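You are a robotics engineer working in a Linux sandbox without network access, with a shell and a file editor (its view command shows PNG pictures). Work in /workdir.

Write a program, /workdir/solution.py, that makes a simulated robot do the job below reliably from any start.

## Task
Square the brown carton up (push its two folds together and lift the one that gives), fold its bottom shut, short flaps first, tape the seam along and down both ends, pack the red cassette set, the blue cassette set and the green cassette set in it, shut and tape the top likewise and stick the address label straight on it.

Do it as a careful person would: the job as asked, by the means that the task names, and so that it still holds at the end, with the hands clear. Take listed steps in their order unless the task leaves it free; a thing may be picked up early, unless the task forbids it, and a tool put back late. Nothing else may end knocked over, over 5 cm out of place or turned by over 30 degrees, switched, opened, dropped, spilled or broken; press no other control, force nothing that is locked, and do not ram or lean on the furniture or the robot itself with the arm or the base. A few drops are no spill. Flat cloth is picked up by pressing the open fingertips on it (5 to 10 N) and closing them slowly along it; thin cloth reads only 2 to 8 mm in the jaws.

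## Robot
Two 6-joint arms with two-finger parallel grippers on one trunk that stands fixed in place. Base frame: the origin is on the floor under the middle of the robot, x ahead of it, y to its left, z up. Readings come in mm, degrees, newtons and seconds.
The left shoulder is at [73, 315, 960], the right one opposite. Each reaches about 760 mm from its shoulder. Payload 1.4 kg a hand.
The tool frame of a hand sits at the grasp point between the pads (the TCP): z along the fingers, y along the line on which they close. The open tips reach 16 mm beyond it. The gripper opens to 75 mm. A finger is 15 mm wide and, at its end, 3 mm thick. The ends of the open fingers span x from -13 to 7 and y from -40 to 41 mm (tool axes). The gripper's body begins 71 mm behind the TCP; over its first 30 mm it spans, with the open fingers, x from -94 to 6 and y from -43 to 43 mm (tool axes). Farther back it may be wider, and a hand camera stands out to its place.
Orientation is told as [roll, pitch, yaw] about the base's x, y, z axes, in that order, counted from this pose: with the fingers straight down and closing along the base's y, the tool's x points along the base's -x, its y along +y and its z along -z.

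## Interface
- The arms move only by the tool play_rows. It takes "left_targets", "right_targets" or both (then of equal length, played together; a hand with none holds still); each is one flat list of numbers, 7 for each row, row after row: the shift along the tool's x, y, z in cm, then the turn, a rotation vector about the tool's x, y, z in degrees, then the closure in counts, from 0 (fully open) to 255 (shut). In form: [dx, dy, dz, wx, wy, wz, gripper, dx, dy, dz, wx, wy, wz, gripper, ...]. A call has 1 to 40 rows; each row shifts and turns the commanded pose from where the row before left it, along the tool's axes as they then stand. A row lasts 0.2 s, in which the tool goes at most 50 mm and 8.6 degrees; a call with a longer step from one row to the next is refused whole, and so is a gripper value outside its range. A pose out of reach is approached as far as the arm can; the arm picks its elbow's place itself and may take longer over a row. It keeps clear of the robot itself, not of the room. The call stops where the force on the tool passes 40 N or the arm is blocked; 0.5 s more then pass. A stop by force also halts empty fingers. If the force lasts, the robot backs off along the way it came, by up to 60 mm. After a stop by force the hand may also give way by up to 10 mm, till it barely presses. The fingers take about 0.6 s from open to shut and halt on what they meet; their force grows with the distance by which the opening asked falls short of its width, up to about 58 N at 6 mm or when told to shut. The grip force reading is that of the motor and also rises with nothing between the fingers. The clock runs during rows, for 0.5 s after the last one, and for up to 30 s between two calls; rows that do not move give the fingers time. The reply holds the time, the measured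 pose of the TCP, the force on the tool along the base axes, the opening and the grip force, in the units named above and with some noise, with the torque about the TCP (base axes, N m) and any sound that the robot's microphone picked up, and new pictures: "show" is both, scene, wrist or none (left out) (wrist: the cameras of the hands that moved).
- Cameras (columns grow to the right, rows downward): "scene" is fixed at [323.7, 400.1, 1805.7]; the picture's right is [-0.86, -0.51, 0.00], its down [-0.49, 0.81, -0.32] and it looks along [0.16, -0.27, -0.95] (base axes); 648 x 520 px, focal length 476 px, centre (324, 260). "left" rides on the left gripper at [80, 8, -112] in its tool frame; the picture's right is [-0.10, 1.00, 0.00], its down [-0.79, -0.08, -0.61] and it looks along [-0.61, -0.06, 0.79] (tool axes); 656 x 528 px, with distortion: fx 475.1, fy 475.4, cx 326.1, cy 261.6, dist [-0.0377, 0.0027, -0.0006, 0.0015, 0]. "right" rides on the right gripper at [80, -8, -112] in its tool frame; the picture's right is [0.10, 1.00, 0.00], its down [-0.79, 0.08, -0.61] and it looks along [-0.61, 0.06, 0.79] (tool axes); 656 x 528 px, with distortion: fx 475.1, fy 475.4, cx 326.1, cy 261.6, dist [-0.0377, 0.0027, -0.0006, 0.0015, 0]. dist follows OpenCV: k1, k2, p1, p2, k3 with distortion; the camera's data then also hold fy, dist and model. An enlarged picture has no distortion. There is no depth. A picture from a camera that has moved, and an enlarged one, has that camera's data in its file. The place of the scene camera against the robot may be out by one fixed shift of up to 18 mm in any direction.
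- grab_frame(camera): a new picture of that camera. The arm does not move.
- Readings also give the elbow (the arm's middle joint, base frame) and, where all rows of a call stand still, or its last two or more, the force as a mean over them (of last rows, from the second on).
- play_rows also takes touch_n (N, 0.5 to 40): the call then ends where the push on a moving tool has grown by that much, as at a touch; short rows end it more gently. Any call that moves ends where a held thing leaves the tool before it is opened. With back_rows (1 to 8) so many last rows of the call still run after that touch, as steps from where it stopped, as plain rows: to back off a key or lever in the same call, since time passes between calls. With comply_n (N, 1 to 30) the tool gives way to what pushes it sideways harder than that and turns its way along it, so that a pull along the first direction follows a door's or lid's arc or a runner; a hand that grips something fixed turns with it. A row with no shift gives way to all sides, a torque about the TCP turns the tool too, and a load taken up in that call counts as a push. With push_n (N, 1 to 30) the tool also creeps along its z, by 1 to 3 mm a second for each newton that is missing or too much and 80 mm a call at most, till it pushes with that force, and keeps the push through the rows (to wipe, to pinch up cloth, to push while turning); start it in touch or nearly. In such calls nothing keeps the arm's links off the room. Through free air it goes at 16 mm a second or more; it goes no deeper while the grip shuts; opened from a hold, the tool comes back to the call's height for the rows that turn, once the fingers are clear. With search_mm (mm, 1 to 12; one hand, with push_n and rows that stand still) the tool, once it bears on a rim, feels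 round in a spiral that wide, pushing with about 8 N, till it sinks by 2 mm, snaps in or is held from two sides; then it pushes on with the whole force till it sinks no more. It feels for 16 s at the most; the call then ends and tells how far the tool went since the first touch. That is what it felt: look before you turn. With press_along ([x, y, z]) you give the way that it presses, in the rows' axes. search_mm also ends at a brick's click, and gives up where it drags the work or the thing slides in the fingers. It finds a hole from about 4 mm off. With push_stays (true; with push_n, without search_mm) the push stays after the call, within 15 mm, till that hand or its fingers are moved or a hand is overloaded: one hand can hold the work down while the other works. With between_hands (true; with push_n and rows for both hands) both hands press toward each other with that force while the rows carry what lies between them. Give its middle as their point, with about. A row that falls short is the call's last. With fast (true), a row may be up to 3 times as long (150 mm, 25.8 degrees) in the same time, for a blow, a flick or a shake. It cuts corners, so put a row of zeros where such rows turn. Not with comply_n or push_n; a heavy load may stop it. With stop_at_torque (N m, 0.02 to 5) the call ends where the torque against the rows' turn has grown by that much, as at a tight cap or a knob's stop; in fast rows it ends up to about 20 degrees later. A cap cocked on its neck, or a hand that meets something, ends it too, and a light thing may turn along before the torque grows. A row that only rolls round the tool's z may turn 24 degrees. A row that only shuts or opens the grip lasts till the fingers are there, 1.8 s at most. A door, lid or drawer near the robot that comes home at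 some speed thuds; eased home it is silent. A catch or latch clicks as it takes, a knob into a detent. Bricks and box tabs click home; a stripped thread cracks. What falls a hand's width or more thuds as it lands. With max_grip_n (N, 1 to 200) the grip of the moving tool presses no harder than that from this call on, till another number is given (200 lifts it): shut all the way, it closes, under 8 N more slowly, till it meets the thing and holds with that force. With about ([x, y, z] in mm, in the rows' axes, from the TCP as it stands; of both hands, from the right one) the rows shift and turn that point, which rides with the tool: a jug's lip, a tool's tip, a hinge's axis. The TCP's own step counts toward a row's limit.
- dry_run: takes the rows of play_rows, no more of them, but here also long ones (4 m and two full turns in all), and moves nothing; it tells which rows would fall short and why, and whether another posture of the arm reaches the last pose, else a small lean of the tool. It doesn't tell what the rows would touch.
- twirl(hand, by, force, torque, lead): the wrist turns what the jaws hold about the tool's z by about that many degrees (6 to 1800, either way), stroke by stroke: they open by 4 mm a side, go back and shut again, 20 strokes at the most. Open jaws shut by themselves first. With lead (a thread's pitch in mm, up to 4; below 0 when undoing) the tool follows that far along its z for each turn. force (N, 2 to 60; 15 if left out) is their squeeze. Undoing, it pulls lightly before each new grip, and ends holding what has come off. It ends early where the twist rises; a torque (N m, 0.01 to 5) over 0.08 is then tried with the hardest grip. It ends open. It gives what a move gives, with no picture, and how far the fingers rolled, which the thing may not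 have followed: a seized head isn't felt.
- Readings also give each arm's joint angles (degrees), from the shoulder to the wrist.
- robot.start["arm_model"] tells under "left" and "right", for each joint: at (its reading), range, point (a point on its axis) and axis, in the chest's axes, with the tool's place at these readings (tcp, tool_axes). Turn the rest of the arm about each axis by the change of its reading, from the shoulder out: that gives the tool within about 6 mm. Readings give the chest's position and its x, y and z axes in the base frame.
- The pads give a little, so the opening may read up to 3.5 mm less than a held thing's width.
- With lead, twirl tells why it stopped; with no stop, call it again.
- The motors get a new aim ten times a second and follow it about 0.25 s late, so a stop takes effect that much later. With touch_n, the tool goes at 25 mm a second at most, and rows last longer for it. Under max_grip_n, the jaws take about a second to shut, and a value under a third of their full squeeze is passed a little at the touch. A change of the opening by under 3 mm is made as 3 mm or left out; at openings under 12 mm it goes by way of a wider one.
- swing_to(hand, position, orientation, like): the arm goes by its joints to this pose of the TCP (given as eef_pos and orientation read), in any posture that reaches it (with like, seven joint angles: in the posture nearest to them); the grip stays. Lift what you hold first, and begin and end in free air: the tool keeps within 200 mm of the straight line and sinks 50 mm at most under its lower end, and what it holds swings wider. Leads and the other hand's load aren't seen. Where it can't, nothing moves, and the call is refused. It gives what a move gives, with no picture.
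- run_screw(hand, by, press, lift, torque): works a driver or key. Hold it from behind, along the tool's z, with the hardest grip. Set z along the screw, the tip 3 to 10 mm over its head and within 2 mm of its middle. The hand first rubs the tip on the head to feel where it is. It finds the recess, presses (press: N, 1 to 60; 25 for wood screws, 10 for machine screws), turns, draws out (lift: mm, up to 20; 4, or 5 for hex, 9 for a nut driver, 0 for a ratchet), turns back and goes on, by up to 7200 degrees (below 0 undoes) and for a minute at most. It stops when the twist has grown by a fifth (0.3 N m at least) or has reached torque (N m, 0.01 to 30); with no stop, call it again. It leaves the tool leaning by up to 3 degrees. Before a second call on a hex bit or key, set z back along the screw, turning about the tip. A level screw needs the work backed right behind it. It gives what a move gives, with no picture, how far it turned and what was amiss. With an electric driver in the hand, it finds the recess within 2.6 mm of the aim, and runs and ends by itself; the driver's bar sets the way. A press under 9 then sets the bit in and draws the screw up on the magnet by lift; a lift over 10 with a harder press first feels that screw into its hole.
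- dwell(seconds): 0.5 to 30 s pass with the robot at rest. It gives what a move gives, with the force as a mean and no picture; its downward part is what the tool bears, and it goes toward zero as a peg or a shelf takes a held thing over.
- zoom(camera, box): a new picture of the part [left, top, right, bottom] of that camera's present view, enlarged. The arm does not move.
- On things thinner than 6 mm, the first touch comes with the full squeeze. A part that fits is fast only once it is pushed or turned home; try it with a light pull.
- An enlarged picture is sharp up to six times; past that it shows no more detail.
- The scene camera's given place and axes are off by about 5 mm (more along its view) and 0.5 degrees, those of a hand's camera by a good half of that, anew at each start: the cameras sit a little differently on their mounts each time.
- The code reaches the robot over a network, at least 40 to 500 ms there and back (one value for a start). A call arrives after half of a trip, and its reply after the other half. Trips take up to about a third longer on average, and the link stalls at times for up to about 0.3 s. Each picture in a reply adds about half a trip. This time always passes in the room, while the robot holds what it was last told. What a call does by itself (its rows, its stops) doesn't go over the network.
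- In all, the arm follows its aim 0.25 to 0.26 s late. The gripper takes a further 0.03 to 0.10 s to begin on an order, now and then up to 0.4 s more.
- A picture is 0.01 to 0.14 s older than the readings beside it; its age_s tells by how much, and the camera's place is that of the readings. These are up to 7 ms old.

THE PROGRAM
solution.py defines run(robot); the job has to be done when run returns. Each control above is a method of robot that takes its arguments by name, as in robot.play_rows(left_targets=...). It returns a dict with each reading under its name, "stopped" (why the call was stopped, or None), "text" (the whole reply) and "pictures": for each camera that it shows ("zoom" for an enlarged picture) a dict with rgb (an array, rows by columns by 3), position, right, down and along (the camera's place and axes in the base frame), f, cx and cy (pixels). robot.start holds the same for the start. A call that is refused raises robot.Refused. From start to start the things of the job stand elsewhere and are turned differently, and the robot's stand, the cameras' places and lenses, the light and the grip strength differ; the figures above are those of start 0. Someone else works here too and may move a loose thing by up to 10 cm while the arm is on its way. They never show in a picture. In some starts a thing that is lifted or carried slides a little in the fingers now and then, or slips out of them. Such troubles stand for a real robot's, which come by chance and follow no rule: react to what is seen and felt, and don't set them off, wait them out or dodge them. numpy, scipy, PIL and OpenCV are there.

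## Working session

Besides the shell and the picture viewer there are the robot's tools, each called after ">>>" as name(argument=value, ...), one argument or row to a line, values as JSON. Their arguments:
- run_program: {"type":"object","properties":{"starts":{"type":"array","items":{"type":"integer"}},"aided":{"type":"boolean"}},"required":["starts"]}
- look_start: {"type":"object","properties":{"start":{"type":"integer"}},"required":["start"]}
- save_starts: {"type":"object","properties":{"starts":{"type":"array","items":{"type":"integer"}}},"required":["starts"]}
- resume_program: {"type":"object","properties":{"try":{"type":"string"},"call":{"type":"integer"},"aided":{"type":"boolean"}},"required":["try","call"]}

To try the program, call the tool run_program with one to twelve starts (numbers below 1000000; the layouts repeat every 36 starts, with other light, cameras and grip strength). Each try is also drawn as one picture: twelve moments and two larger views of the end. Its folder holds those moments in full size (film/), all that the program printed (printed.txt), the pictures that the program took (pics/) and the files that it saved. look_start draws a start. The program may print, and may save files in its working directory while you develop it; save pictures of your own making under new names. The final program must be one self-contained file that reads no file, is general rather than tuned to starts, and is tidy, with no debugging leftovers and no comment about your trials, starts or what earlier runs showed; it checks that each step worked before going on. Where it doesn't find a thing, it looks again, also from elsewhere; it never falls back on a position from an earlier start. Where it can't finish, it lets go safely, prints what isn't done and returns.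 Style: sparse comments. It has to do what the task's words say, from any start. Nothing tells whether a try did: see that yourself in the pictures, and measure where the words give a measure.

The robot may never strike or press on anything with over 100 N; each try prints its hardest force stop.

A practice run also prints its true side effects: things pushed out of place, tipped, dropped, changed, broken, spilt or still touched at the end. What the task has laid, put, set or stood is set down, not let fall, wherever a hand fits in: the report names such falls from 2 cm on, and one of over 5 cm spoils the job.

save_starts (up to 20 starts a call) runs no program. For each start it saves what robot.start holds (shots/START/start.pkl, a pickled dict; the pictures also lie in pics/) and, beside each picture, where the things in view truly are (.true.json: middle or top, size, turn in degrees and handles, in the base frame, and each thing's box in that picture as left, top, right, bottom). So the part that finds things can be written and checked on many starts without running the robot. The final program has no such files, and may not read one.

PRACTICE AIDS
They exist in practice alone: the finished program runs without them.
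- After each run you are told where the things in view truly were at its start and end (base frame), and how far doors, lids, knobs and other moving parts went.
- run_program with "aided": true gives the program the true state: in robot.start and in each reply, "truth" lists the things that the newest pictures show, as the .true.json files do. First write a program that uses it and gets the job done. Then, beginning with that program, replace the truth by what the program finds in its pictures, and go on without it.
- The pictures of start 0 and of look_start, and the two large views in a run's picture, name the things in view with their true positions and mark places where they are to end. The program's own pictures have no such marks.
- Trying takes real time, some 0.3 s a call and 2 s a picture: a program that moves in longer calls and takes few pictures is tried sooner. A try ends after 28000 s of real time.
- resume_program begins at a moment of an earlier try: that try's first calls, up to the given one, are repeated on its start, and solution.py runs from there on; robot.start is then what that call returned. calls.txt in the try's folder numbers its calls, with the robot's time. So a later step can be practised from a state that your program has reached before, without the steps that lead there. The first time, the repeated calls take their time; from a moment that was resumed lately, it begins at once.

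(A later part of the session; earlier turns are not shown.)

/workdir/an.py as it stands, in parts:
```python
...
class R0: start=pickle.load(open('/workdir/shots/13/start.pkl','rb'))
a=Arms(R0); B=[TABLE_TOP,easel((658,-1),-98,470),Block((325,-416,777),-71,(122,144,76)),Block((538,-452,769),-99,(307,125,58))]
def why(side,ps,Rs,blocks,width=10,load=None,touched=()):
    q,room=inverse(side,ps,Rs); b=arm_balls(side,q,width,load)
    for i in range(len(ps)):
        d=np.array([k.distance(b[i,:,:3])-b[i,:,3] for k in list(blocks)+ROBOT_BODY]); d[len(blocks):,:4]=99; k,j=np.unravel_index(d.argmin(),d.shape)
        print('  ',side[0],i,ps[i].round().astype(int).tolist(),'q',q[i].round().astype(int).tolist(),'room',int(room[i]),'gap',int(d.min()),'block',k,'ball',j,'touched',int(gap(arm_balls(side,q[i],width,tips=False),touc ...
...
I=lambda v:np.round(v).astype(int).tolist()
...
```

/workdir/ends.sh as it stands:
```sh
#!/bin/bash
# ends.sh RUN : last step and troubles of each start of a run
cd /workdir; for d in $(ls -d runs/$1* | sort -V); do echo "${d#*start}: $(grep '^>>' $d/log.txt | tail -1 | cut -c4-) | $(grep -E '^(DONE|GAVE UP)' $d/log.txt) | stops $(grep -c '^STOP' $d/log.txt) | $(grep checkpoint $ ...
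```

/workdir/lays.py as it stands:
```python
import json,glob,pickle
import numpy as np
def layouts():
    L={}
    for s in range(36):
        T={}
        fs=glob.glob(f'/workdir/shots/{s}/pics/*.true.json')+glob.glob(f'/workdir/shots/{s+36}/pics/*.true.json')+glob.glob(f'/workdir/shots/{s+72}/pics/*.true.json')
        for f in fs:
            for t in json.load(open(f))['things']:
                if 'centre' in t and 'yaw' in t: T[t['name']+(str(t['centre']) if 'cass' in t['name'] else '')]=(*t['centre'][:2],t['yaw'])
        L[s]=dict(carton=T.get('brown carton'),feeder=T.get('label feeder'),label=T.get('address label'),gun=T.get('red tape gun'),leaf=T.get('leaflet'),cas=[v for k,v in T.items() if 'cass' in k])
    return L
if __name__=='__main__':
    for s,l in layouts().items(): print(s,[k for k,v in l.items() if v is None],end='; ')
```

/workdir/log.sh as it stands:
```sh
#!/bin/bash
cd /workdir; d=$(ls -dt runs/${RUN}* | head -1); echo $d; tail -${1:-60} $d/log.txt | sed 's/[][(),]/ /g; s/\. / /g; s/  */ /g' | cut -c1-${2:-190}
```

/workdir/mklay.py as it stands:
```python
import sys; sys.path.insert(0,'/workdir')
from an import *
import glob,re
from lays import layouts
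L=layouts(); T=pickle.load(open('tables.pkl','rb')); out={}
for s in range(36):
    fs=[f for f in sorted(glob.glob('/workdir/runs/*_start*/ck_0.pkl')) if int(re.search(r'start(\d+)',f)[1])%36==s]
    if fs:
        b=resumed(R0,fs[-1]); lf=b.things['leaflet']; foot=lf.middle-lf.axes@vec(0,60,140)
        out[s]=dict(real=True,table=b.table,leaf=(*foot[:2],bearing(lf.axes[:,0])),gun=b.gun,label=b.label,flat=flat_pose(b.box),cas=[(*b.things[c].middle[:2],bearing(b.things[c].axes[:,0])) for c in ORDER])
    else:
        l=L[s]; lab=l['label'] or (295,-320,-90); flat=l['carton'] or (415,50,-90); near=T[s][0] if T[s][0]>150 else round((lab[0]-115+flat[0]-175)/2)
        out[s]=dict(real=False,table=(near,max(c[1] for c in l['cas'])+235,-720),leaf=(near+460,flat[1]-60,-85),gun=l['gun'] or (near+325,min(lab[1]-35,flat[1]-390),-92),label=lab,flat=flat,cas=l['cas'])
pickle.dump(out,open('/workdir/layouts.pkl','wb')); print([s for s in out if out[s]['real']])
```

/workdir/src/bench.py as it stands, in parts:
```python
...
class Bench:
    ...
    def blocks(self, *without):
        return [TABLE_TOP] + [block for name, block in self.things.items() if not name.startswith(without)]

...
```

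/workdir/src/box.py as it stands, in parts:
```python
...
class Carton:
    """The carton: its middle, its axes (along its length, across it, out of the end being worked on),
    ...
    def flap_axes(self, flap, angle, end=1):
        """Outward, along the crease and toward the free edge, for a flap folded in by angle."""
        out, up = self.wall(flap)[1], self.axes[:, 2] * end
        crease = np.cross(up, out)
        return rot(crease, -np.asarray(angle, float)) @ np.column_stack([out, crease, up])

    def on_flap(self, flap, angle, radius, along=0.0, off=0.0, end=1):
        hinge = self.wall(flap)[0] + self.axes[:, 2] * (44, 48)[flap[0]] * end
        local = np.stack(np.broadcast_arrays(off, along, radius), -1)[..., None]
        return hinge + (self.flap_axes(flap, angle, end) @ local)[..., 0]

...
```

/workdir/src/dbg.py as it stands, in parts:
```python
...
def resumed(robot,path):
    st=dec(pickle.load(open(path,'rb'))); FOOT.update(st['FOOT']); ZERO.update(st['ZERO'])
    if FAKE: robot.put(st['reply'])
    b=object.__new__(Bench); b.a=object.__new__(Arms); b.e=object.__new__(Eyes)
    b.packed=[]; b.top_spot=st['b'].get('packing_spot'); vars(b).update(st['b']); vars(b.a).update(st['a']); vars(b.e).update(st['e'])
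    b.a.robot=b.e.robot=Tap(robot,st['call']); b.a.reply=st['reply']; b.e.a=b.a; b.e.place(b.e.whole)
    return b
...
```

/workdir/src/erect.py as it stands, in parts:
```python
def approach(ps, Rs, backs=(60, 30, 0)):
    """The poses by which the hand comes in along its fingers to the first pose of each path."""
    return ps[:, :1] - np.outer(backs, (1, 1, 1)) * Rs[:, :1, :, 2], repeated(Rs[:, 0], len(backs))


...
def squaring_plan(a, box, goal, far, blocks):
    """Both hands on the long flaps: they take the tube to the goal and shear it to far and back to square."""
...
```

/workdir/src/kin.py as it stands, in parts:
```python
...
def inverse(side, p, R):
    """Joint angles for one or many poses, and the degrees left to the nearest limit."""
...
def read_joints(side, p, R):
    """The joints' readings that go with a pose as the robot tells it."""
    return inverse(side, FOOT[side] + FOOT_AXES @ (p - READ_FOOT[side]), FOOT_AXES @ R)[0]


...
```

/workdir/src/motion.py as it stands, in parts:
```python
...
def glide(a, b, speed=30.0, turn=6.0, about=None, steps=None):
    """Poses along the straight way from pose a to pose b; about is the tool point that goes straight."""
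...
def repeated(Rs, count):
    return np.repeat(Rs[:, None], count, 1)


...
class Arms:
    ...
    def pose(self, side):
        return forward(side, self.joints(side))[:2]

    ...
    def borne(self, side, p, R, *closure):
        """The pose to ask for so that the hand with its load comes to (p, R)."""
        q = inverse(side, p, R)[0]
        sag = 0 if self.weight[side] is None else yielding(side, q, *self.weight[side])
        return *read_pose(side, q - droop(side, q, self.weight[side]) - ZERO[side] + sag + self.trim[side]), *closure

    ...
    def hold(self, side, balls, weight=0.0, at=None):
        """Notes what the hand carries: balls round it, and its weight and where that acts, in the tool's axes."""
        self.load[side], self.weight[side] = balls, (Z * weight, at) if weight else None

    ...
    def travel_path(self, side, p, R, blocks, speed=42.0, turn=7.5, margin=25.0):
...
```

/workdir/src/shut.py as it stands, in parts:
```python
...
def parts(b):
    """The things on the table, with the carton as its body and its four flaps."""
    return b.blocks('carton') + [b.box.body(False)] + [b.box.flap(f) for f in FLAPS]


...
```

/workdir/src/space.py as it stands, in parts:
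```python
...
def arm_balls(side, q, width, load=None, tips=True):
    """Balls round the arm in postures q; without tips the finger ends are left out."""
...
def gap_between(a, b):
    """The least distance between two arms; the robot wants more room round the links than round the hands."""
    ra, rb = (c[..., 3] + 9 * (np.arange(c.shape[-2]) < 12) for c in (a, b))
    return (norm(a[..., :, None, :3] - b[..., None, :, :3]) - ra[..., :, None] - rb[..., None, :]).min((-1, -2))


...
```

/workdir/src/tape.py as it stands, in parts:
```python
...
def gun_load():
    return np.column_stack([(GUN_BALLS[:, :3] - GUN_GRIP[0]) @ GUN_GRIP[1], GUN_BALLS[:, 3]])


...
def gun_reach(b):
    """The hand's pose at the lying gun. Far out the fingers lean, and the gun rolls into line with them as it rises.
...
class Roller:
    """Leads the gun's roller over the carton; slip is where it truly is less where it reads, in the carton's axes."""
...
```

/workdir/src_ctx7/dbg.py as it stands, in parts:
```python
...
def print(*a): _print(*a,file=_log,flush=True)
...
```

```bash
cd /workdir; ./ends.sh 077; python3 mklay.py | tail -3
```

```text
12: 12 stick the label on | GAVE UP the label does not come off its feeder | stops 1 | call 848 t 1317.5 cpu 161.3
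      [12] TROUBLE Trouble('the label does not come off its feeder') stick_label peel_label
      [12] TROUBLE Trouble('the label does not come off its feeder') stick_label peel_label
      [12] TROUBLE Trouble('the label does not come off its feeder') stick_label peel_label
13: 12 stick the label on | DONE | stops 3 | call 883 t 1440.6 cpu 140.2
      [12] TROUBLE Slipped('a thing keeps slipping out of the fingers') stick_label peel_label play
14: 12 stick the label on | DONE | stops 2 | call 804 t 1307.4 cpu 143.8
15: 5 square it | GAVE UP the arms cannot both get to their places | stops 0 | call 265 t 481.5 cpu 116.4
      [5] TROUBLE Trouble('the arms cannot both get to their places') square travel_both
      [5] TROUBLE Trouble('the arms cannot both get to their places') square travel_both
      [5] TROUBLE Trouble('the arms cannot both get to their places') square travel_both
16: 11 tape the top | GAVE UP the right arm cannot get to its place | stops 15 | call 724 t 1180.8 cpu 119.3
      [11] TROUBLE Trouble('the right arm cannot get to its place') tape take_gun reach travel_path
      [11] TROUBLE Trouble('the right arm cannot get to its place') tape take_gun reach travel_path
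      [11] TROUBLE Trouble('the right arm cannot get to its place') tape take_gun reach travel_path
17: 11 tape the top | GAVE UP the right arm cannot get to its place | stops 5 | call 644 t 1191.4 cpu 157.1
      [7] TROUBLE Trouble('the right arm cannot get to its place') tape take_gun reach travel_path
      [11] TROUBLE Trouble('the right arm cannot get to its place') tape take_gun reach travel_path
      [11] TROUBLE Trouble('the right arm cannot get to its place') tape take_gun reach travel_path
      [11] TROUBLE Trouble('the right arm cannot get to its place') tape take_gun reach travel_path
18: 9 pack it | GAVE UP the red cassette set is not to be seen | stops 0 | call 489 t 811.1 cpu 97.1
      [9] TROUBLE Trouble('the red cassette set is not to be seen') pack move_cassette pick_cassette search
      [9] TROUBLE Trouble('the red cassette set is not to be seen') pack move_cassette pick_cassette search
      [9] TROUBLE Trouble('the red cassette set is not to be seen') pack move_cassette pick_cassette search
19: 5 square it | GAVE UP the arms cannot both get to their places | stops 0 | call 286 t 458.3 cpu 83.4
      [5] TROUBLE Trouble('the arms cannot both get to their places') square travel_both
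      [5] TROUBLE Trouble('the arms cannot both get to their places') square travel_both
      [5] TROUBLE Trouble('the arms cannot both get to their places') square travel_both
20: 9 pack it | GAVE UP the green cassette set could not be gripped | stops 1 | call 484 t 838.8 cpu 96.4
      [9] TROUBLE Trouble('the green cassette set could not be gripped') pack move_cassette pick_cassette
      [9] TROUBLE Trouble('the green cassette set could not be gripped') pack move_cassette pick_cassette
      [9] TROUBLE Trouble('the green cassette set could not be gripped') pack move_cassette pick_cassette
21: 5 square it | GAVE UP the arms cannot both get to their places | stops 0 | call 278 t 450.0 cpu 66.4
      [5] TROUBLE Trouble('the arms cannot both get to their places') square travel_both
      [5] TROUBLE Trouble('the arms cannot both get to their places') square travel_both
      [5] TROUBLE Trouble('the arms cannot both get to their places') square travel_both
22: 12 stick the label on | DONE | stops 2 | call 812 t 1336.8 cpu 126.3
23: 12 stick the label on | DONE | stops 1 | call 794 t 1559.6 cpu 125.6
[0, 1, 2, 3, 4, 5, 6, 7, 8, 9, 10, 11, 12, 13, 14, 15, 16, 17, 18, 19, 20, 21, 22, 23]
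```

```bash
cd /workdir; for s in 15 19 21; do sed -n '/^>> 4/,$p' runs/077_start$s/log.txt | sed 's/[][(),]/ /g; s/\. / /g; s/  */ /g' | cut -c1-200 | head -14; grep -E '^(spot|opening)' runs/077_start$s/log.txt; done; for s in 12 13 14 16 17 18 20 22 23; do grep -E '^(spot|stand|square)' runs/077_start$s/log.txt | head -3| sed 's/[][(),]/ /g; s/\. / /g; s/  */ /g' | tr '\n' '|'; echo; done
```

```text
>> 4 stand it up
stand 9.0 left 410.2 135.5 905.5 0.52 -0.77 -0.37 
moved? -0.9 0.8 1.2 0.7 97.3 1500
 #252 pinched W 56.9 Bb:-12 515.5 157.5 815 -89.0 8 l -1 3 -5 0 0 0 4.5 r -2 0 1 0 0 0 0.0 
 #254 turned W 54.8 Lt:-1 477 52.5 859 -31.0 90 l -5 5 -7 2 -1 2 2.7 r -2 0 1 0 0 0 0.0 
 lift 0.6 90.0 
 seen 488.5 46 859 -31.2 58.8 -2.3 -2.3 -0.1 0.7 | W 59.7 Ft:2 Lt:-1 482.5 46 859 -31.0 90 
== checkpoint 4 call 265 t 481.5 cpu 116.4
>> 5 square it
square -0.9 58.8 140.0
TROUBLE Trouble 'the arms cannot both get to their places' square travel_both
 lift 1.4 91.3 
 seen 487.5 46.5 859 -30.8 59.8 -2.4 -1 1 1.6 | W 59.7 Ft:2 Lt:-1 482.5 46 859 -31.0 90 
square -3.3 59.8 140.0
spot 4.3 [470.  50. -30.]
opening [500. 185. -90.] 7
>> 4 stand it up
stand 9.0 left 366.1 46.7 904.6 0.58 -0.72 -0.37 
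moved? 0.3 0.4 3.8 0.6 94.4 1440
 #273 pinched W 44.7 Bb:-18 Ft:4 Rt:1 464 85 810.5 l -3 3 -6 0 0 0 3.0 r -1 2 1 0 0 0 0.0 
 #275 turned W 21.2 Bb:-3 498.5 18.5 861 -41.0 86 l -1 1 -4 -2 2 4 2.9 r -1 2 1 1 0 1 0.0 
 lift 1.6 18.9 12.8 3.5 84.2 22.9 39.7 19.6 32.5 32.8 
 seen 508.7 48.5 859 -51.4 50.7 -1.1 3.5 -2.7 -0.1 | W 50.1 Bb:-3 Ft:1 Lt:-1 508.5 49 859 -50.0 90 
== checkpoint 4 call 286 t 458.3 cpu 83.4
>> 5 square it
square -20.4 50.7 140.0
TROUBLE Trouble 'the arms cannot both get to their places' square travel_both
 lift 2.7 86.7 
 seen 508.9 47.9 859 -50.2 49.5 0.7 -0.1 -1.8 -1.6 | W 50.1 Bb:-3 Ft:1 Lt:-1 508.5 49 859 -50.0 90 
square -18.5 49.5 140.0
spot 8 [485. -30. -40.]
opening [440. 110. -82.] 7
>> 4 stand it up
stand 10.0 left 393.8 -0.5 898 0.67 -0.69 -0.27 
moved? 1 -0.5 3.9 0.3 85.4 1580
 #265 pinched W 54.2 Bb:-14 Ft:4 478 47 811 -84.0 8 l 2 0 -5 0 0 0 2.8 r 0 2 1 0 0 0 0.0 
 #267 turned W 55.3 Ft:1 478 -36.5 860.5 -41.0 89 l 4 -1 6 3 0 0 2.8 r 0 2 1 0 0 0 0.0 
 lift 6.0 91.6 
 seen 480 -37.3 859 -40.3 52.9 -0.6 0.8 -3.4 2.9 | W 53.3 Ft:1 481.5 -37.5 859 -41.0 90 
== checkpoint 4 call 278 t 450.0 cpu 66.4
>> 5 square it
square -2.3 52.9 140.0
TROUBLE Trouble 'the arms cannot both get to their places' square travel_both
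 lift 2.5 93.4 
 seen 480.1 -36.5 859 -40.2 53.5 -1.5 1.2 -2.5 2.2 | W 53.3 Ft:1 481.5 -37.5 859 -41.0 90 
square -1.1 53.5 140.0
spot 8 [485. -50. -40.]
opening [480.  60. -82.] 7
spot 8 485 -50 -40 |stand 9.0 left 378.4 68.9 904.6 0.42 -0.83 -0.37 |stand 9.0 left 376.7 20.9 892.6 0.48 -0.83 -0.27 |
spot 8 485 -50 -40 |stand 10.0 left 399.4 7.8 897.5 0.59 -0.76 -0.27 |square 10.4 63.5 140.0|
spot 8 485 -50 -40 |stand 10.0 right 402.7 94.6 897.9 0.65 0.69 -0.32 |square 10.5 64.4 140.0|
spot 8 485 -50 -40 |stand 9.5 right 375.4 52.2 898.1 0.51 0.81 -0.27 |square 6.5 68.1 140.0|
spot 8 485 -10 -30 |stand 10.0 right 410.1 134.5 897.7 0.53 0.79 -0.32 |square 4.2 63.8 140.0|
spot 8 485 -50 -40 |stand 10.0 left 418.7 -27.7 898.4 0.71 -0.65 -0.27 |square 6.2 62.5 140.0|
spot 8 485 -30 -35 |stand 10.0 left 428.5 75.9 896.3 0.58 -0.77 -0.27 |square 2.1 57.3 140.0|
spot 8 485 -30 -40 |stand 10.0 left 361.3 37.9 896.7 0.77 -0.55 -0.32 |square 5.1 63.5 140.0|
spot 8 470 -50 -40 |stand 9.0 left 370.6 73.5 905.1 0.7 -0.57 -0.44 |stand 10.0 left 399.3 44 891.8 0.69 -0.68 -0.27 |
```

```bash
cd /workdir; cat > /tmp/t.py <<'E'
import sys; sys.path.insert(0,'/workdir')
from an import *
import glob
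for st in (15,19,21):
    b=resumed(R0,f'/workdir/runs/077_start{st}/ck_4.pkl'); a=b.a
    P=a.pair
    def pair(plans,widths=(0,0),count=30):
        print('  best each',[plans[s][0].max().round(1) for s in SIDES],[(plans[s][0]>2).sum() for s in SIDES]); return P(plans,widths,count)
    a.pair=pair
    for sh in (b.box.shear,60,72):
        box=b.box.but(shear=sh)
        sc,pl=squaring_plan(a,box,b.spot,140,b.blocks('carton')); print(st,sh,sc)
    sc,pl=squaring_plan(a,b.box,b.spot,140,b.blocks('carton'))
    for s in SIDES: why(s,pl[s][0][[0,1,2,10,16,-2]],pl[s][1][[0,1,2,10,16,-2]],parts(b),38)
    print([int(gap_between(*[arm_balls(s,inverse(s,pl[s][0][i],pl[s][1][i])[0],36) for s in SIDES])) for i in range(0,len(pl['left'][0]),2)])
E
python3 /tmp/t.py 2>&1 | cut -c1-170
```

```text
  best each [np.float64(15.0), np.float64(-0.9)] [np.int64(11), np.int64(0)]
15 58.82181716693944 -0.9452955758625308
  best each [np.float64(15.0), np.float64(-0.5)] [np.int64(11), np.int64(0)]
15 60 -1.150958477208036
  best each [np.float64(15.0), np.float64(0.2)] [np.int64(12), np.int64(0)]
15 72 -1.217619961837542
  best each [np.float64(15.0), np.float64(-0.9)] [np.int64(11), np.int64(0)]
   l 0 [505, 109, 1005] q [22, 30, 66, 55, 85, -7] room 26 gap 19 block 11 ball 43 touched 1000
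   l 1 [530, 93, 953] q [23, 36, 67, 47, 86, -7] room 27 gap 14 block 11 ball 33 touched 1000
   l 2 [520, 96, 953] q [23, 34, 71, 46, 86, -6] room 31 gap 11 block 11 ball 33 touched 1000
   l 3 [466, 132, 953] q [22, 19, 93, 39, 86, -7] room 49 gap -1 block 10 ball 46 touched 1000
   l 4 [425, 130, 953] q [24, 11, 103, 37, 87, -5] room 51 gap -5 block 10 ball 43 touched 1000
   l 5 [484, 125, 953] q [22, 23, 87, 41, 86, -7] room 47 gap 11 block 11 ball 43 touched 1000
   r 0 [408, 24, 992] q [54, 47, 44, 84, 139, 83] room 0 gap 14 block 12 ball 33 touched 1000
   r 1 [447, -1, 953] q [48, 45, 58, 67, 139, 74] room 17 gap 2 block 10 ball 32 touched 1000
   r 2 [438, 0, 953] q [49, 42, 62, 65, 139, 75] room 19 gap 10 block 12 ball 33 touched 1000
   r 3 [474, -32, 953] q [43, 40, 67, 55, 137, 65] room 26 gap -6 block 12 ball 32 touched 1000
   r 4 [515, -30, 953] q [40, 48, 52, 58, 136, 61] room 14 gap -15 block 12 ball 32 touched 1000
   r 5 [456, -25, 953] q [46, 38, 69, 57, 138, 68] room 26 gap -1 block 12 ball 33 touched 1000
[22, 5, 4, 5, 12, 8, 7, 5, 6, 6, 6, 6, 6, 6, 6, 5, 7, 8, 9, 11]
  best each [np.float64(15.0), np.float64(-22.6)] [np.int64(7), np.int64(0)]
19 50.699555482672416 -22.599749315684093
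  best each [np.float64(15.0), np.float64(-20.8)] [np.int64(8), np.int64(0)]
19 60 -20.820689161957887
  best each [np.float64(15.0), np.float64(-19.8)] [np.int64(9), np.int64(0)]
19 72 -19.802145943378065
  best each [np.float64(15.0), np.float64(-22.6)] [np.int64(7), np.int64(0)]
   l 0 [555, 87, 991] q [16, 32, 75, 30, 62, -22] room 36 gap 14 block 11 ball 33 touched 1000
   l 1 [582, 50, 953] q [20, 41, 68, 26, 65, -20] room 28 gap 13 block 11 ball 22 touched 1000
   l 2 [576, 38, 953] q [22, 40, 72, 23, 69, -18] room 32 gap 3 block 11 ball 35 touched 1000
   l 3 [545, 10, 953] q [29, 34, 81, 16, 81, -7] room 43 gap -4 block 10 ball 32 touched 1000
   l 4 [501, 40, 953] q [28, 22, 99, 10, 81, -8] room 67 gap -11 block 10 ball 32 touched 1000
   l 5 [531, 25, 953] q [28, 30, 88, 13, 81, -8] room 52 gap -19 block 10 ball 32 touched 1000
   r 0 [419, 71, 1009] q [35, 63, 14, 105, 70, 86] room -19 gap 9 block 12 ball 33 touched 1000
   r 1 [406, 87, 953] q [37, 68, 14, 99, 70, 88] room -11 gap 1 block 12 ball 33 touched 1000
   r 2 [401, 71, 953] q [36, 68, 14, 100, 70, 85] room -13 gap -5 block 12 ball 33 touched 1000
   r 3 [387, -38, 953] q [26, 46, 56, 88, 72, 65] room 0 gap 39 block 12 ball 17 touched 1000
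   r 4 [430, -68, 953] q [20, 59, 32, 100, 73, 59] room -12 gap 37 block 12 ball 40 touched 1000
   r 5 [400, -53, 953] q [23, 48, 52, 90, 72, 62] room -2 gap 41 block 12 ball 41 touched 1000
[21, -9, -16, -20, -15, 11, 40, 59, 61, 53, 47, 47, 47, 47, 47, 47, 47, 55, 61, 59, 59, 44]
  best each [np.float64(15.0), np.float64(-0.9)] [np.int64(8), np.int64(0)]
21 52.873520961409184 -2.31494054109767
  best each [np.float64(15.0), np.float64(1.4)] [np.int64(9), np.int64(0)]
21 60 0.04692714762596495
  best each [np.float64(15.0), np.float64(3.7)] [np.int64(9), np.int64(2)]
21 72 1.2390084133501205
  best each [np.float64(15.0), np.float64(-0.9)] [np.int64(8), np.int64(0)]
   l 0 [492, 36, 1005] q [29, 38, 52, 62, 81, -8] room 13 gap 19 block 11 ball 33 touched 1000
   l 1 [513, 14, 953] q [30, 45, 53, 54, 82, -7] room 14 gap 14 block 11 ball 43 touched 1000
   l 2 [516, -1, 953] q [33, 48, 47, 56, 86, -6] room 11 gap 5 block 11 ball 35 touched 1000
   l 3 [471, 50, 953] q [31, 29, 78, 44, 85, -8] room 39 gap -5 block 10 ball 46 touched 1000
   l 4 [436, 53, 953] q [33, 22, 89, 40, 86, -6] room 47 gap -5 block 10 ball 43 touched 1000
   l 5 [493, 37, 953] q [30, 35, 68, 47, 85, -8] room 28 gap 7 block 10 ball 46 touched 1000
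   r 0 [397, -37, 991] q [51, 39, 57, 88, 140, 91] room -1 gap 14 block 12 ball 43 touched 1000
   r 1 [431, -68, 953] q [45, 36, 71, 70, 140, 82] room 16 gap 4 block 10 ball 32 touched 1000
   r 2 [435, -83, 953] q [43, 31, 80, 61, 139, 79] room 24 gap -3 block 12 ball 32 touched 1000
   r 3 [480, -134, 953] q [33, 29, 83, 50, 137, 65] room 36 gap -3 block 12 ball 32 touched 1000
   r 4 [515, -137, 953] q [31, 35, 74, 50, 136, 61] room 35 gap -21 block 12 ball 32 touched 1000
   r 5 [458, -121, 953] q [37, 27, 85, 52, 138, 70] room 33 gap -7 block 12 ball 36 touched 1000
[6, -4, -1, 10, 12, 15, 20, 25, 25, 25, 25, 25, 25, 25, 22, 19, 15, 16, 12, 12]
```

```bash
cd /workdir; cat > /tmp/t.py <<'E'
import sys; sys.path.insert(0,'/workdir')
from an import *
def sq(a, box, goal, far, blocks, mode):
    track = [box] + [box.but(middle=p, axes=R) for p, R in glide((box.middle, box.axes), (goal.middle, goal.axes), 15, 4)]
    if far:
        track += [track[-1].but(shear=angle) for angle in (*np.linspace(box.shear, far, 13)[1:], *[far] * 12, *np.linspace(far, 90, 11))]
    along, lean, roll = np.array(list(itertools.product(*mode[1]))).astype(float).T
    plans = {}
    for side, flap in zip(SIDES, LONG):
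        bends = np.r_[box.folds[FLAPS.index(flap)], np.zeros(len(track) - 1)]
        ps = np.stack([c.on_flap(flap, angle, 46, along) for c, angle in zip(track, bends)], 1)
        Rs = np.array([c.flap_axes(flap, angle) for c, angle in zip(track, bends)]) @ (rot(X, 180 + lean) @ rot(Z, roll))[:, None]
        ap = approach(ps,Rs) if mode[0]==0 else (ps[:,:1]+np.outer((50,25,0),Z),repeated(Rs[:,0],3))
        score = np.minimum(a.score(side, ps[:, ::3], Rs[:, ::3], 10, blocks, other=False),
                           a.score(side, *ap, 40, blocks + [box.flap(f) for f in SHORT], other=False))
        Rs = Rs[:, [0, *range(len(track)), -1]]
        ps = np.hstack([ap[0][:,:1], ps, ps[:, -1:] + (- 60 * Rs[:, -1:, :, 2] if mode[0]==0 else Z*50)])
        plans[side] = score - np.abs(along) / 50, ps, Rs
    return a.pair(plans, (36, 36), 40)[0], plans['right'][0].max()
G1=((-50,-25,0,25,50),range(-50,51,10),(90,-90)); G2=((-70,-50,-25,0,25,50,70),range(-70,71,10),(90,-90))
for st in (15,19,21,22):
    b=resumed(R0,f'/workdir/runs/077_start{st}/ck_4.pkl'); a=b.a
    print(st,[np.round(sq(a,b.box,b.spot,140,b.blocks('carton'),m),1).tolist() for m in ((0,G1),(1,G1),(0,G2),(1,G2))])
for yaw in (-10,-25,-40):
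  print('yaw',yaw)
  for x in (410,440,470,500):
    print(x,[I([sq(a,c,c,140,[TABLE_TOP],m)[0] for m in ((0,G1),(1,G2))]) for y in (-60,-20,20,60) for c in [Carton((x,y,859),yaw,52)]])
E
python3 /tmp/t.py 2>&1 | cut -c1-170
```

```text
15 [[-0.9, -0.9], [-0.4, 2.3], [-0.9, 1.7], [-0.2, 5.2]]
19 [[-22.6, -22.6], [-21.1, -21.1], [-22.5, -22.5], [-20.4, -20.4]]
21 [[-2.3, -0.9], [-0.6, 3.0], [-0.9, 0.7], [-0.3, 3.0]]
22 [[5.1, 5.9], [6.8, 9.8], [5.1, 6.1], [6.8, 9.8]]
yaw -10
410 [[10, 10], [9, 9], [1, 8], [-3, 4]]
440 [[5, 8], [0, 7], [-1, 4], [-2, 2]]
470 [[2, 7], [1, 4], [-1, 2], [-1, 0]]
500 [[1, 4], [0, 4], [1, 2], [0, 0]]
yaw -25
410 [[8, 12], [7, 11], [5, 7], [1, 5]]
440 [[9, 9], [6, 7], [-1, 5], [0, 2]]
470 [[2, 8], [-1, 5], [-1, 2], [0, 0]]
500 [[0, 4], [-1, 2], [-1, -1], [0, 0]]
yaw -40
410 [[4, 10], [2, 5], [-1, 2], [-9, -3]]
440 [[5, 8], [2, 5], [-3, -1], [-17, -5]]
470 [[3, 7], [-2, 4], [-7, -1], [-18, -5]]
500 [[-1, 5], [-4, 1], [-8, -1], [-17, -9]]
```

```bash
cd /workdir; f(){ sed 's/[][(),]/ /g; s/\. / /g; s/  */ /g' | cut -c1-170; }; echo 16; sed -n '/^>> 11/,$p' runs/077_start16/log.txt | grep -v '^      slip' | f | head -24; grep -c STOP runs/077_start16/log.txt; grep -E '^(STOP|>>|REACH)' runs/077_start16/log.txt | f | cut -c1-130| head -30; echo 17;  sed -n '/^>> 7/,/^>> 8/p' runs/077_start17/log.txt | grep -v '^      slip\|roller' | f | head -20;  grep -E '^(STOP|>>|REACH)' runs/077_start17/log.txt | f | cut -c1-130 | tail -12
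```

```text
16
>> 11 tape the top
gun lean 12 7.3
resync right 0.5 1.8 -3.3 2.2 0.8 0.4 
gun 622.2 -336.2 -91 620.8 -326.3 -90.9 
gun lean 12 7.3
gun lifted 21.8
REACH approached as far as the arm can: row 7 row 7: the arm can't take that pose from this posture; short by 20.0 mm and 5.0 degrees right joints allow a turn about the 
STOP 1203.5 None
hold 8.0 -0.77 0 -0.64 -0 1 -0 0.64 0 -0.77 
moved? -0.4 -1.2 -1.3 0.1 77.2 1010
 #747 held W 89.7 Bb:90 Fb:90 Lb:90 Bt:90 Ft:90 Lt:90 Rt:90 504.5 10 790 -19.0 90 l -21 13 -22 -6 4 23 48.8 r -8 1 -9 -1 0 -3 21.8 
tips -26.3 0.7 49.3 
seam 0.0 1.0 0.4
roller 33.5 0.0
 #752 130 -50 80 0 0 roller 149 -6 48 true 145 -11 54 dtilt -0.1 Bb:90 Fb:90 Lb:90 Rb:90 Bt:90 Ft:90 Lt:90 Rt:90 504.5 10 790 -19.0 F 1 -0 -3 -7 2 22 21.8
 #754 116 -50 80 -5 0 roller 118 -13 -13 true 115 -17 -7 dtilt -0.4 Bb:90 Fb:90 Lb:90 Rb:90 Bt:90 Ft:90 Lt:90 Rt:90 504.5 10 790 -19.0 F 1 -0 -4 -7 2 22 21.8
 #756 116 -50 80 -5 0 roller 118 -13 -14 true 115 -17 -8 dtilt -0.4 Bb:90 Fb:90 Lb:90 Rb:90 Bt:90 Ft:90 Lt:90 Rt:90 504.5 10 790 -19.0 F -1 -0 -3 -7 3 21 21.8
 #758 116 -4 80 -5 1.3 roller 117 -12 -13 true 114 -18 -8 dtilt -0.4 Bb:90 Fb:90 Lb:90 Rb:90 Bt:90 Ft:90 Lt:90 Rt:90 504.5 10 790 -19.0 F -0 0 -5 -8 2 23 21.8
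 #760 130 -4 80 0 0 roller 141 -8 8 true 135 -9 13 dtilt 0.3 Bb:90 Fb:90 Lb:90 Rb:90 Bt:90 Ft:90 Lt:90 Rt:90 504.5 10 790 -19.0 F 1 1 -4 -8 2 22 21.8
 #762 130 -50 80 0 0 roller 148 -10 6 true 142 -11 12 dtilt 0.2 Bb:90 Fb:90 Lb:90 Rb:90 Bt:90 Ft:90 Lt:90 Rt:90 504.5 10 790 -19.0 F 2 0 -2 -8 2 22 21.8
 #764 116 -50 80 -5 0 roller 125 -17 -21 true 121 -21 -15 dtilt -0.2 Bb:90 Fb:90 Lb:90 Rb:90 Bt:90 Ft:90 Lt:90 Rt:90 504.5 10 790 -19.0 F -0 -0 -4 -6 2 22 21.8
 #766 116 -50 80 -5 0 roller 124 -17 -21 true 120 -21 -15 dtilt -0.2 Bb:90 Fb:90 Lb:90 Rb:90 Bt:90 Ft:90 Lt:90 Rt:90 504.5 10 790 -19.0 F 0 -0 -3 -7 2 22 21.8
 #768 116 -4 80 -5 1.3 roller 117 -17 -8 true 114 -20 -4 dtilt 0.3 Bb:90 Fb:90 Lb:90 Rb:90 Bt:90 Ft:90 Lt:90 Rt:90 504.5 10 790 -19.0 F 1 0 -5 -8 2 23 21.8
 #770 130 -4 80 0 0 roller 145 -14 8 true 138 -16 14 dtilt -0.1 Bb:90 Fb:90 Lb:90 Rb:90 Bt:90 Ft:90 Lt:90 Rt:90 504.5 10 790 -19.0 F -0 0 -3 -8 2 23 21.8
15
>> 0 find the things
>> 1 find room to work
>> 2 make room
>> 3 open the carton
REACH approached as far as the arm can: row 2 row 2: joint 6 at its end 1 is at the shoulder ; short by 10.0 mm and 0.0 degrees le
STOP 328.5 None
>> 4 stand it up
>> 5 square it
>> 6 fold the bottom shut
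>> 7 tape the bottom
>> 8 turn it over
>> 9 pack it
>> 10 fold the top shut
>> 11 tape the top
REACH approached as far as the arm can: row 7 row 7: the arm can't take that pose from this posture; short by 20.0 mm and 5.0 degr
STOP 1203.5 None
STOP 1290.1 stopped in row 10 right hand : the arm was blocked; the commanded pose is now the measured one
REACH approached as far as the arm can: row 3 row 3: joint 3 4 at its end 1 is at the shoulder ; short by 21.0 mm and 3.0 degrees 
STOP 1296.0 None
REACH approached as far as the arm can: row 5 row 5: joint 3 at its end 1 is at the shoulder ; short by 30.0 mm and 4.0 degrees ri
STOP 1300.5 None
REACH approached as far as the arm can: row 1 row 1: joint 3 at its end 1 is at the shoulder ; short by 11.0 mm and 1.0 degrees ri
STOP 1303.3 None
REACH approached as far as the arm can: row 2 row 2: joint 3 at its end 1 is at the shoulder ; short by 12.0 mm and 0.0 degrees ri
STOP 1304.4 None
REACH approached as far as the arm can: row 3 row 3: joint 3 at its end 1 is at the shoulder ; short by 4.0 mm and 0.0 degrees rig
REACH approached as far as the arm can: row 2 row 2: joint 3 at its end 1 is at the shoulder ; short by 4.0 mm and 0.0 degrees rig
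STOP 1340.2 stopped in row 3 right hand : the arm was blocked; the commanded pose is now the measured one
REACH approached as far as the arm can: row 1 row 1: joint 3 at its end 1 is at the shoulder ; short by 38.0 mm and 7.0 degrees ri
STOP 1350.5 None
17
>> 7 tape the bottom
gun lean 20 4.6
TROUBLE Trouble 'the right arm cannot get to its place' tape take_gun reach travel_path
 lift 0.7 94.8 
 seen 484.5 -6.7 859 -30.0 89.7 84.9 88.4 37.6 50.2 | W 89.2 Bb:48 Fb:38 Lb:86 Rb:87 Bt:1 497 -9 859 151.0 90 
gun lean 20 4.6
gun 644.5 -252.8 -85.5 647.4 -253.7 -84.6 
gun lean 20 4.7
gun lifted 22.0
hold 8.0 -0.77 -0 -0.64 -0 1 0 0.64 0 -0.77 
moved? -3.5 2.5 -2.2 -0.3 95.0 1210
 #373 held W 89.6 Bb:90 Fb:90 Lb:90 Rb:90 491.5 -8 859 150.0 90 l -21 14 -24 -4 4 16 48.6 r 0 1 -1 1 0 -4 22.0 
tips -25.2 1.6 50.1 
seam -0.5 -4.0 0.4
 call 378 heard: rip
 call 382 heard: rip rip
 call 390 heard: rip
press 9.5 -22.7 66.9 62.3 0.2 -0.74 0.64 -0.97 -0.26 -0 0.17 -0.62 -0.77 
 #397 pressed W 89.6 Bb:90 Fb:90 Lb:90 Rb:90 491.5 -8 859 150.0 90 l 4 19 -29 0 1 14 0.0 r -15 -4 -31 0 1 3 22.0 
 call 398 heard: rip rip rip rip
>> 5 square it
>> 6 fold the bottom shut
>> 7 tape the bottom
>> 8 turn it over
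>> 9 pack it
STOP 1015.1 stopped in row 15 left hand : the arm was blocked; the commanded pose is now the measured one
STOP 1019.0 stopped in row 1 left hand : the force on the tool passed its limit at 40 N the readings are from after the stop ; the
STOP 1020.6 stopped in row 3 left hand : the force on the tool passed its limit at 40 N the readings are from after the stop ; the
STOP 1022.9 stopped in row 3 left hand : the force on the tool passed its limit at 40 N the readings are from after the stop ; the
STOP 1052.9 stopped in row 17 left hand : the force on the tool passed its limit at 42 N the readings are from after the stop ; th
>> 10 fold the top shut
>> 11 tape the top
```

```bash
cd /workdir; f(){ sed 's/[][(),]/ /g; s/\. / /g; s/  */ /g' | cut -c1-200; }; grep -A1 -m2 '^REACH.*row 7' runs/077_start16/log.txt | cut -c1-400; grep -n -m3 '120[0-9]\.[0-9]' runs/077_start16/calls.txt | cut -c1-200; sed -n '/^>> 9/,/^>> 10/p' runs/077_start17/log.txt | f | cut -c1-170; cat > /tmp/t.py <<'E'
import sys; sys.path.insert(0,'/workdir')
from an import *
b=resumed(R0,f'/workdir/runs/077_start17/ck_10.pkl'); a=b.a
p,R,_=gun_reach(b); print(list(b.things), b.box.middle, b.box.folds); why('right',[p+Z*75,p],[R,R],b.blocks(),52) if 0 else why('right',np.array([p+Z*75,p]),np.array([R,R]),b.blocks(),52)
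b=resumed(R0,f'/workdir/runs/077_start16/ck_10.pkl'); a=b.a
p,R,_=gun_reach(b); a.aim['right']=(p+Z*70,R); a.hold('right', gun_load(), GUN_WEIGHT, (GUN_MIDDLE - GUN_GRIP[0]) @ GUN_GRIP[1]); del b.things['gun'],b.things['gun handle']
path=a.travel_path('right',*Roller(b).pose(*DOWN_FAR[0]),parts(b))
for P in path: print(I(P[0]),I(inverse('right',*P)[0]),I(read_joints('right',*a.borne('right',*P))))
E
python3 /tmp/t.py
```

```text
REACH , approached as far as the arm can: row 7 (row 7: the arm can't take that pose from this posture; short by 20.0 mm and 5.0 degrees) right joints allow a turn about the tool's z of: [0.0, 0.0] chest position: [0.1, -0.0, 960.0] chest axes: [[1.0, 0.0, -0.0001],
STOP 1203.5 None
738:738 1201.4 s play_rows
739:739 1203.5 s play_rows
740:740 1204.6 s play_rows
>> 9 pack it
pick red 1 0 -18 0 26 0.24 0 -0.97 1.1 465.6 100.7 
put 0.1 2.6 -0.6 36.7 8.8
 lift -0.7 87.9 
 seen 415.3 96.8 789.2 3.9 89.7 -1 2.3 0.5 0.6 | W 89.6 Bb:90 Fb:90 Lb:90 Lt:1 427.5 94.5 790 3.0 90 
packed red 3842.5 479.0 98.0 783.0 -86.0 0 404.0 515.0 776.0 -150.0 0 541.0 592.0 776.0 -150.0 0 
pick blue 1 0 -28 0 26 0.12 0 -0.99 8.1 415.3 96.8 
put 2 1.4 -0.2 36.4 11.7
 lift -1.1 84.3 
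 seen 415.5 96.7 789.2 3.9 89.8 -0.9 2 0.6 0.3 | W 89.6 Bb:90 Fb:90 Lb:90 Lt:1 427.5 94.5 790 3.0 90 
packed blue 3437.2 479.0 98.0 783.0 -86.0 0 427.0 95.0 780.0 94.0 0 541.0 592.0 776.0 -150.0 0 
pick green 0 0 28 0 26 -0.24 0 -0.97 1.5 364.6 93.3 
STOP 1015.1 stopped in row 15 left hand : the arm was blocked; the commanded pose is now the measured one
STOP 1019.0 stopped in row 1 left hand : the force on the tool passed its limit at 40 N the readings are from after the stop ; the commanded pose is now the measured one
STOP 1020.6 stopped in row 3 left hand : the force on the tool passed its limit at 40 N the readings are from after the stop ; the commanded pose is now the measured one
STOP 1022.9 stopped in row 3 left hand : the force on the tool passed its limit at 40 N the readings are from after the stop ; the commanded pose is now the measured one
pick green 0 0 18 0 26 -0.42 0 -0.91 1.0 364.6 93.3 
STOP 1052.9 stopped in row 17 left hand : the force on the tool passed its limit at 42 N the readings are from after the stop ; the commanded pose is now the measured one
put -0 0 0 36.4 13.6
resync left 0 -1.4 1.7 -2.1 -0.1 0.3 
 lift 1.0 89.0 
 seen 403.6 114.9 789.2 -7.0 89.6 -0.52 0.89 -0.46 0.85 | W 89.6 Bb:90 Fb:90 Lb:90 Ft:-2 Lt:1 416.5 112.5 790 -7.0 90 
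packed green 4012.3 468.0 108.0 783.0 -96.0 0 416.0 111.0 780.0 93.0 0 378.0 123.0 814.0 92.0 54 
== checkpoint 9 call 581 t 1071.2 cpu 141.2
>> 10 fold the top shut
gun lean 20 4.7
['leaflet', 'carton', 'feeder', 'gun', 'gun handle'] [485.2 -12.5 790. ] [82.8 91.7 33.  40.9]
   r 0 [624, -219, 846] q [18, 69, 36, 60, 112, -77] room 4 gap -4 block 2 ball 14 touched 1000
   r 1 [624, -219, 771] q [18, 74, 44, 48, 112, -77] room 8 gap -15 block 2 ball 27 touched 1000
gun lean 12 7.3
[611, -285, 851] [10, 64, 43, 62, 105, -75] [10, 62, 42, 60, 107, -74]
[618, -271, 863] [10, 62, 42, 62, 99, -73] [10, 61, 41, 59, 101, -71]
[626, -256, 878] [10, 61, 40, 61, 94, -70] [9, 59, 40, 58, 95, -69]
[632, -240, 896] [10, 60, 39, 60, 88, -67] [9, 58, 38, 57, 89, -66]
[638, -224, 916] [9, 58, 37, 60, 83, -64] [9, 57, 37, 56, 83, -63]
[643, -207, 940] [9, 57, 36, 59, 77, -61] [9, 55, 35, 55, 77, -60]
[645, -190, 966] [9, 55, 34, 58, 71, -58] [8, 54, 34, 54, 70, -57]
[646, -173, 995] [9, 53, 33, 57, 65, -55] [8, 52, 32, 53, 64, -54]
[643, -157, 1026] [8, 52, 31, 56, 59, -51] [8, 50, 31, 52, 57, -50]
[637, -142, 1060] [8, 50, 30, 56, 52, -48] [8, 49, 29, 51, 50, -47]
[627, -128, 1096] [8, 48, 28, 55, 46, -45] [7, 47, 27, 50, 43, -43]
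[613, -116, 1132] [7, 47, 26, 54, 39, -41] [7, 45, 26, 49, 36, -40]
[603, -103, 1153] [8, 45, 27, 51, 34, -38] [7, 44, 26, 46, 32, -37]
[617, -81, 1122] [10, 45, 36, 41, 36, -36] [10, 44, 35, 36, 34, -35]
[626, -59, 1089] [12, 45, 44, 31, 38, -34] [12, 43, 44, 26, 36, -33]
[628, -43, 1066] [14, 45, 51, 24, 40, -33] [13, 43, 50, 18, 37, -32]
[628, -37, 1055] [15, 45, 53, 21, 40, -32] [14, 43, 53, 15, 38, -31]
```

```bash
cd /workdir; cat pv.py; grep -n ' 10[0-5][0-9]\.[0-9] s' runs/077_start17/calls.txt | cut -d: -f2 | tr '\n' ';' | cut -c1-1200; ls runs/077_start17/pics | grep -v json | tail -42 | tr '\n' ' '
```

```text
from tools import *
# pv.py RUN COLS W from to [kind] : montage of pictures by number
d=glob.glob('runs/'+sys.argv[1]+'*')[0]; n=lambda f:int(os.path.basename(f).split('_')[0])
fs=[f for f in sorted(glob.glob(d+'/pics/*.png'),key=n) if int(sys.argv[4])<=n(f)<=int(sys.argv[5]) and (len(sys.argv)<7 or any(k in f for k in sys.argv[6:]))]
ims=[]
for f in fs[:16]:
    im=(255*(np.array(Image.open(f).convert('RGB'))/255.)**.7).astype(np.uint8); cv2.putText(im,os.path.basename(f)[:-4],(4,22),0,.8,(255,255,0),2); ims.append(im)
print(len(fs)); grid(ims,int(sys.argv[2]),int(sys.argv[3]))
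538 1000.3 s play_rows;539 1001.5 s dwell;540 1001.8 s grab_frame;541 1003.2 s dwell;542 1003.5 s grab_frame;543 1003.9 s zoom;544 1004.9 s zoom;545 1006.3 s dwell;546 1006.6 s grab_frame;547 1010.6 s play_rows;548 1015.1 s play_rows;549 1016.4 s dwell;550 1016.7 s grab_frame;551 1017.1 s zoom;552 1019.0 s play_rows;553 1020.6 s play_rows;554 1021.6 s play_rows;555 1022.9 s play_rows;556 1028.2 s play_rows;557 1032.0 s play_rows;558 1033.2 s dwell;559 1033.5 s grab_frame;560 1033.9 s zoom;561 1035.1 s play_rows;562 1036.7 s play_rows;563 1039.1 s play_rows;564 1040.5 s play_rows;565 1045.2 s play_rows;566 1046.4 s play_rows;567 1047.6 s play_rows;568 1052.9 s play_rows;569 1054.4 s play_rows;570 1057.6 s play_rows;
577_left.png 578_zoom.png 592_left.png 594_right.png 595_zoom.png 597_zoom.png 599_left.png 603_left.png 604_zoom.png 612_left.png 613_zoom.png 629_left.png 631_right.png 632_zoom.png 633_zoom.png 635_left.png 639_left.png 641_right.png 642_zoom.png 644_zoom.png 646_zoom.png 651_left.png 653_right.png 654_zoom.png 659_left.png 661_right.png 662_zoom.png 667_zoom.png 678_zoom.png 681_zoom.png 683_zoom.png 685_zoom.png 687_zoom.png 697_left.png 699_right.png 700_zoom.png 709_left.png 711_right.png 712_zoom.png 721_left.png 723_right.png 724_zoom.png 
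```

```bash
cd /workdir; python3 pv.py 077_start17 3 420 598 632
```

```text
8
```

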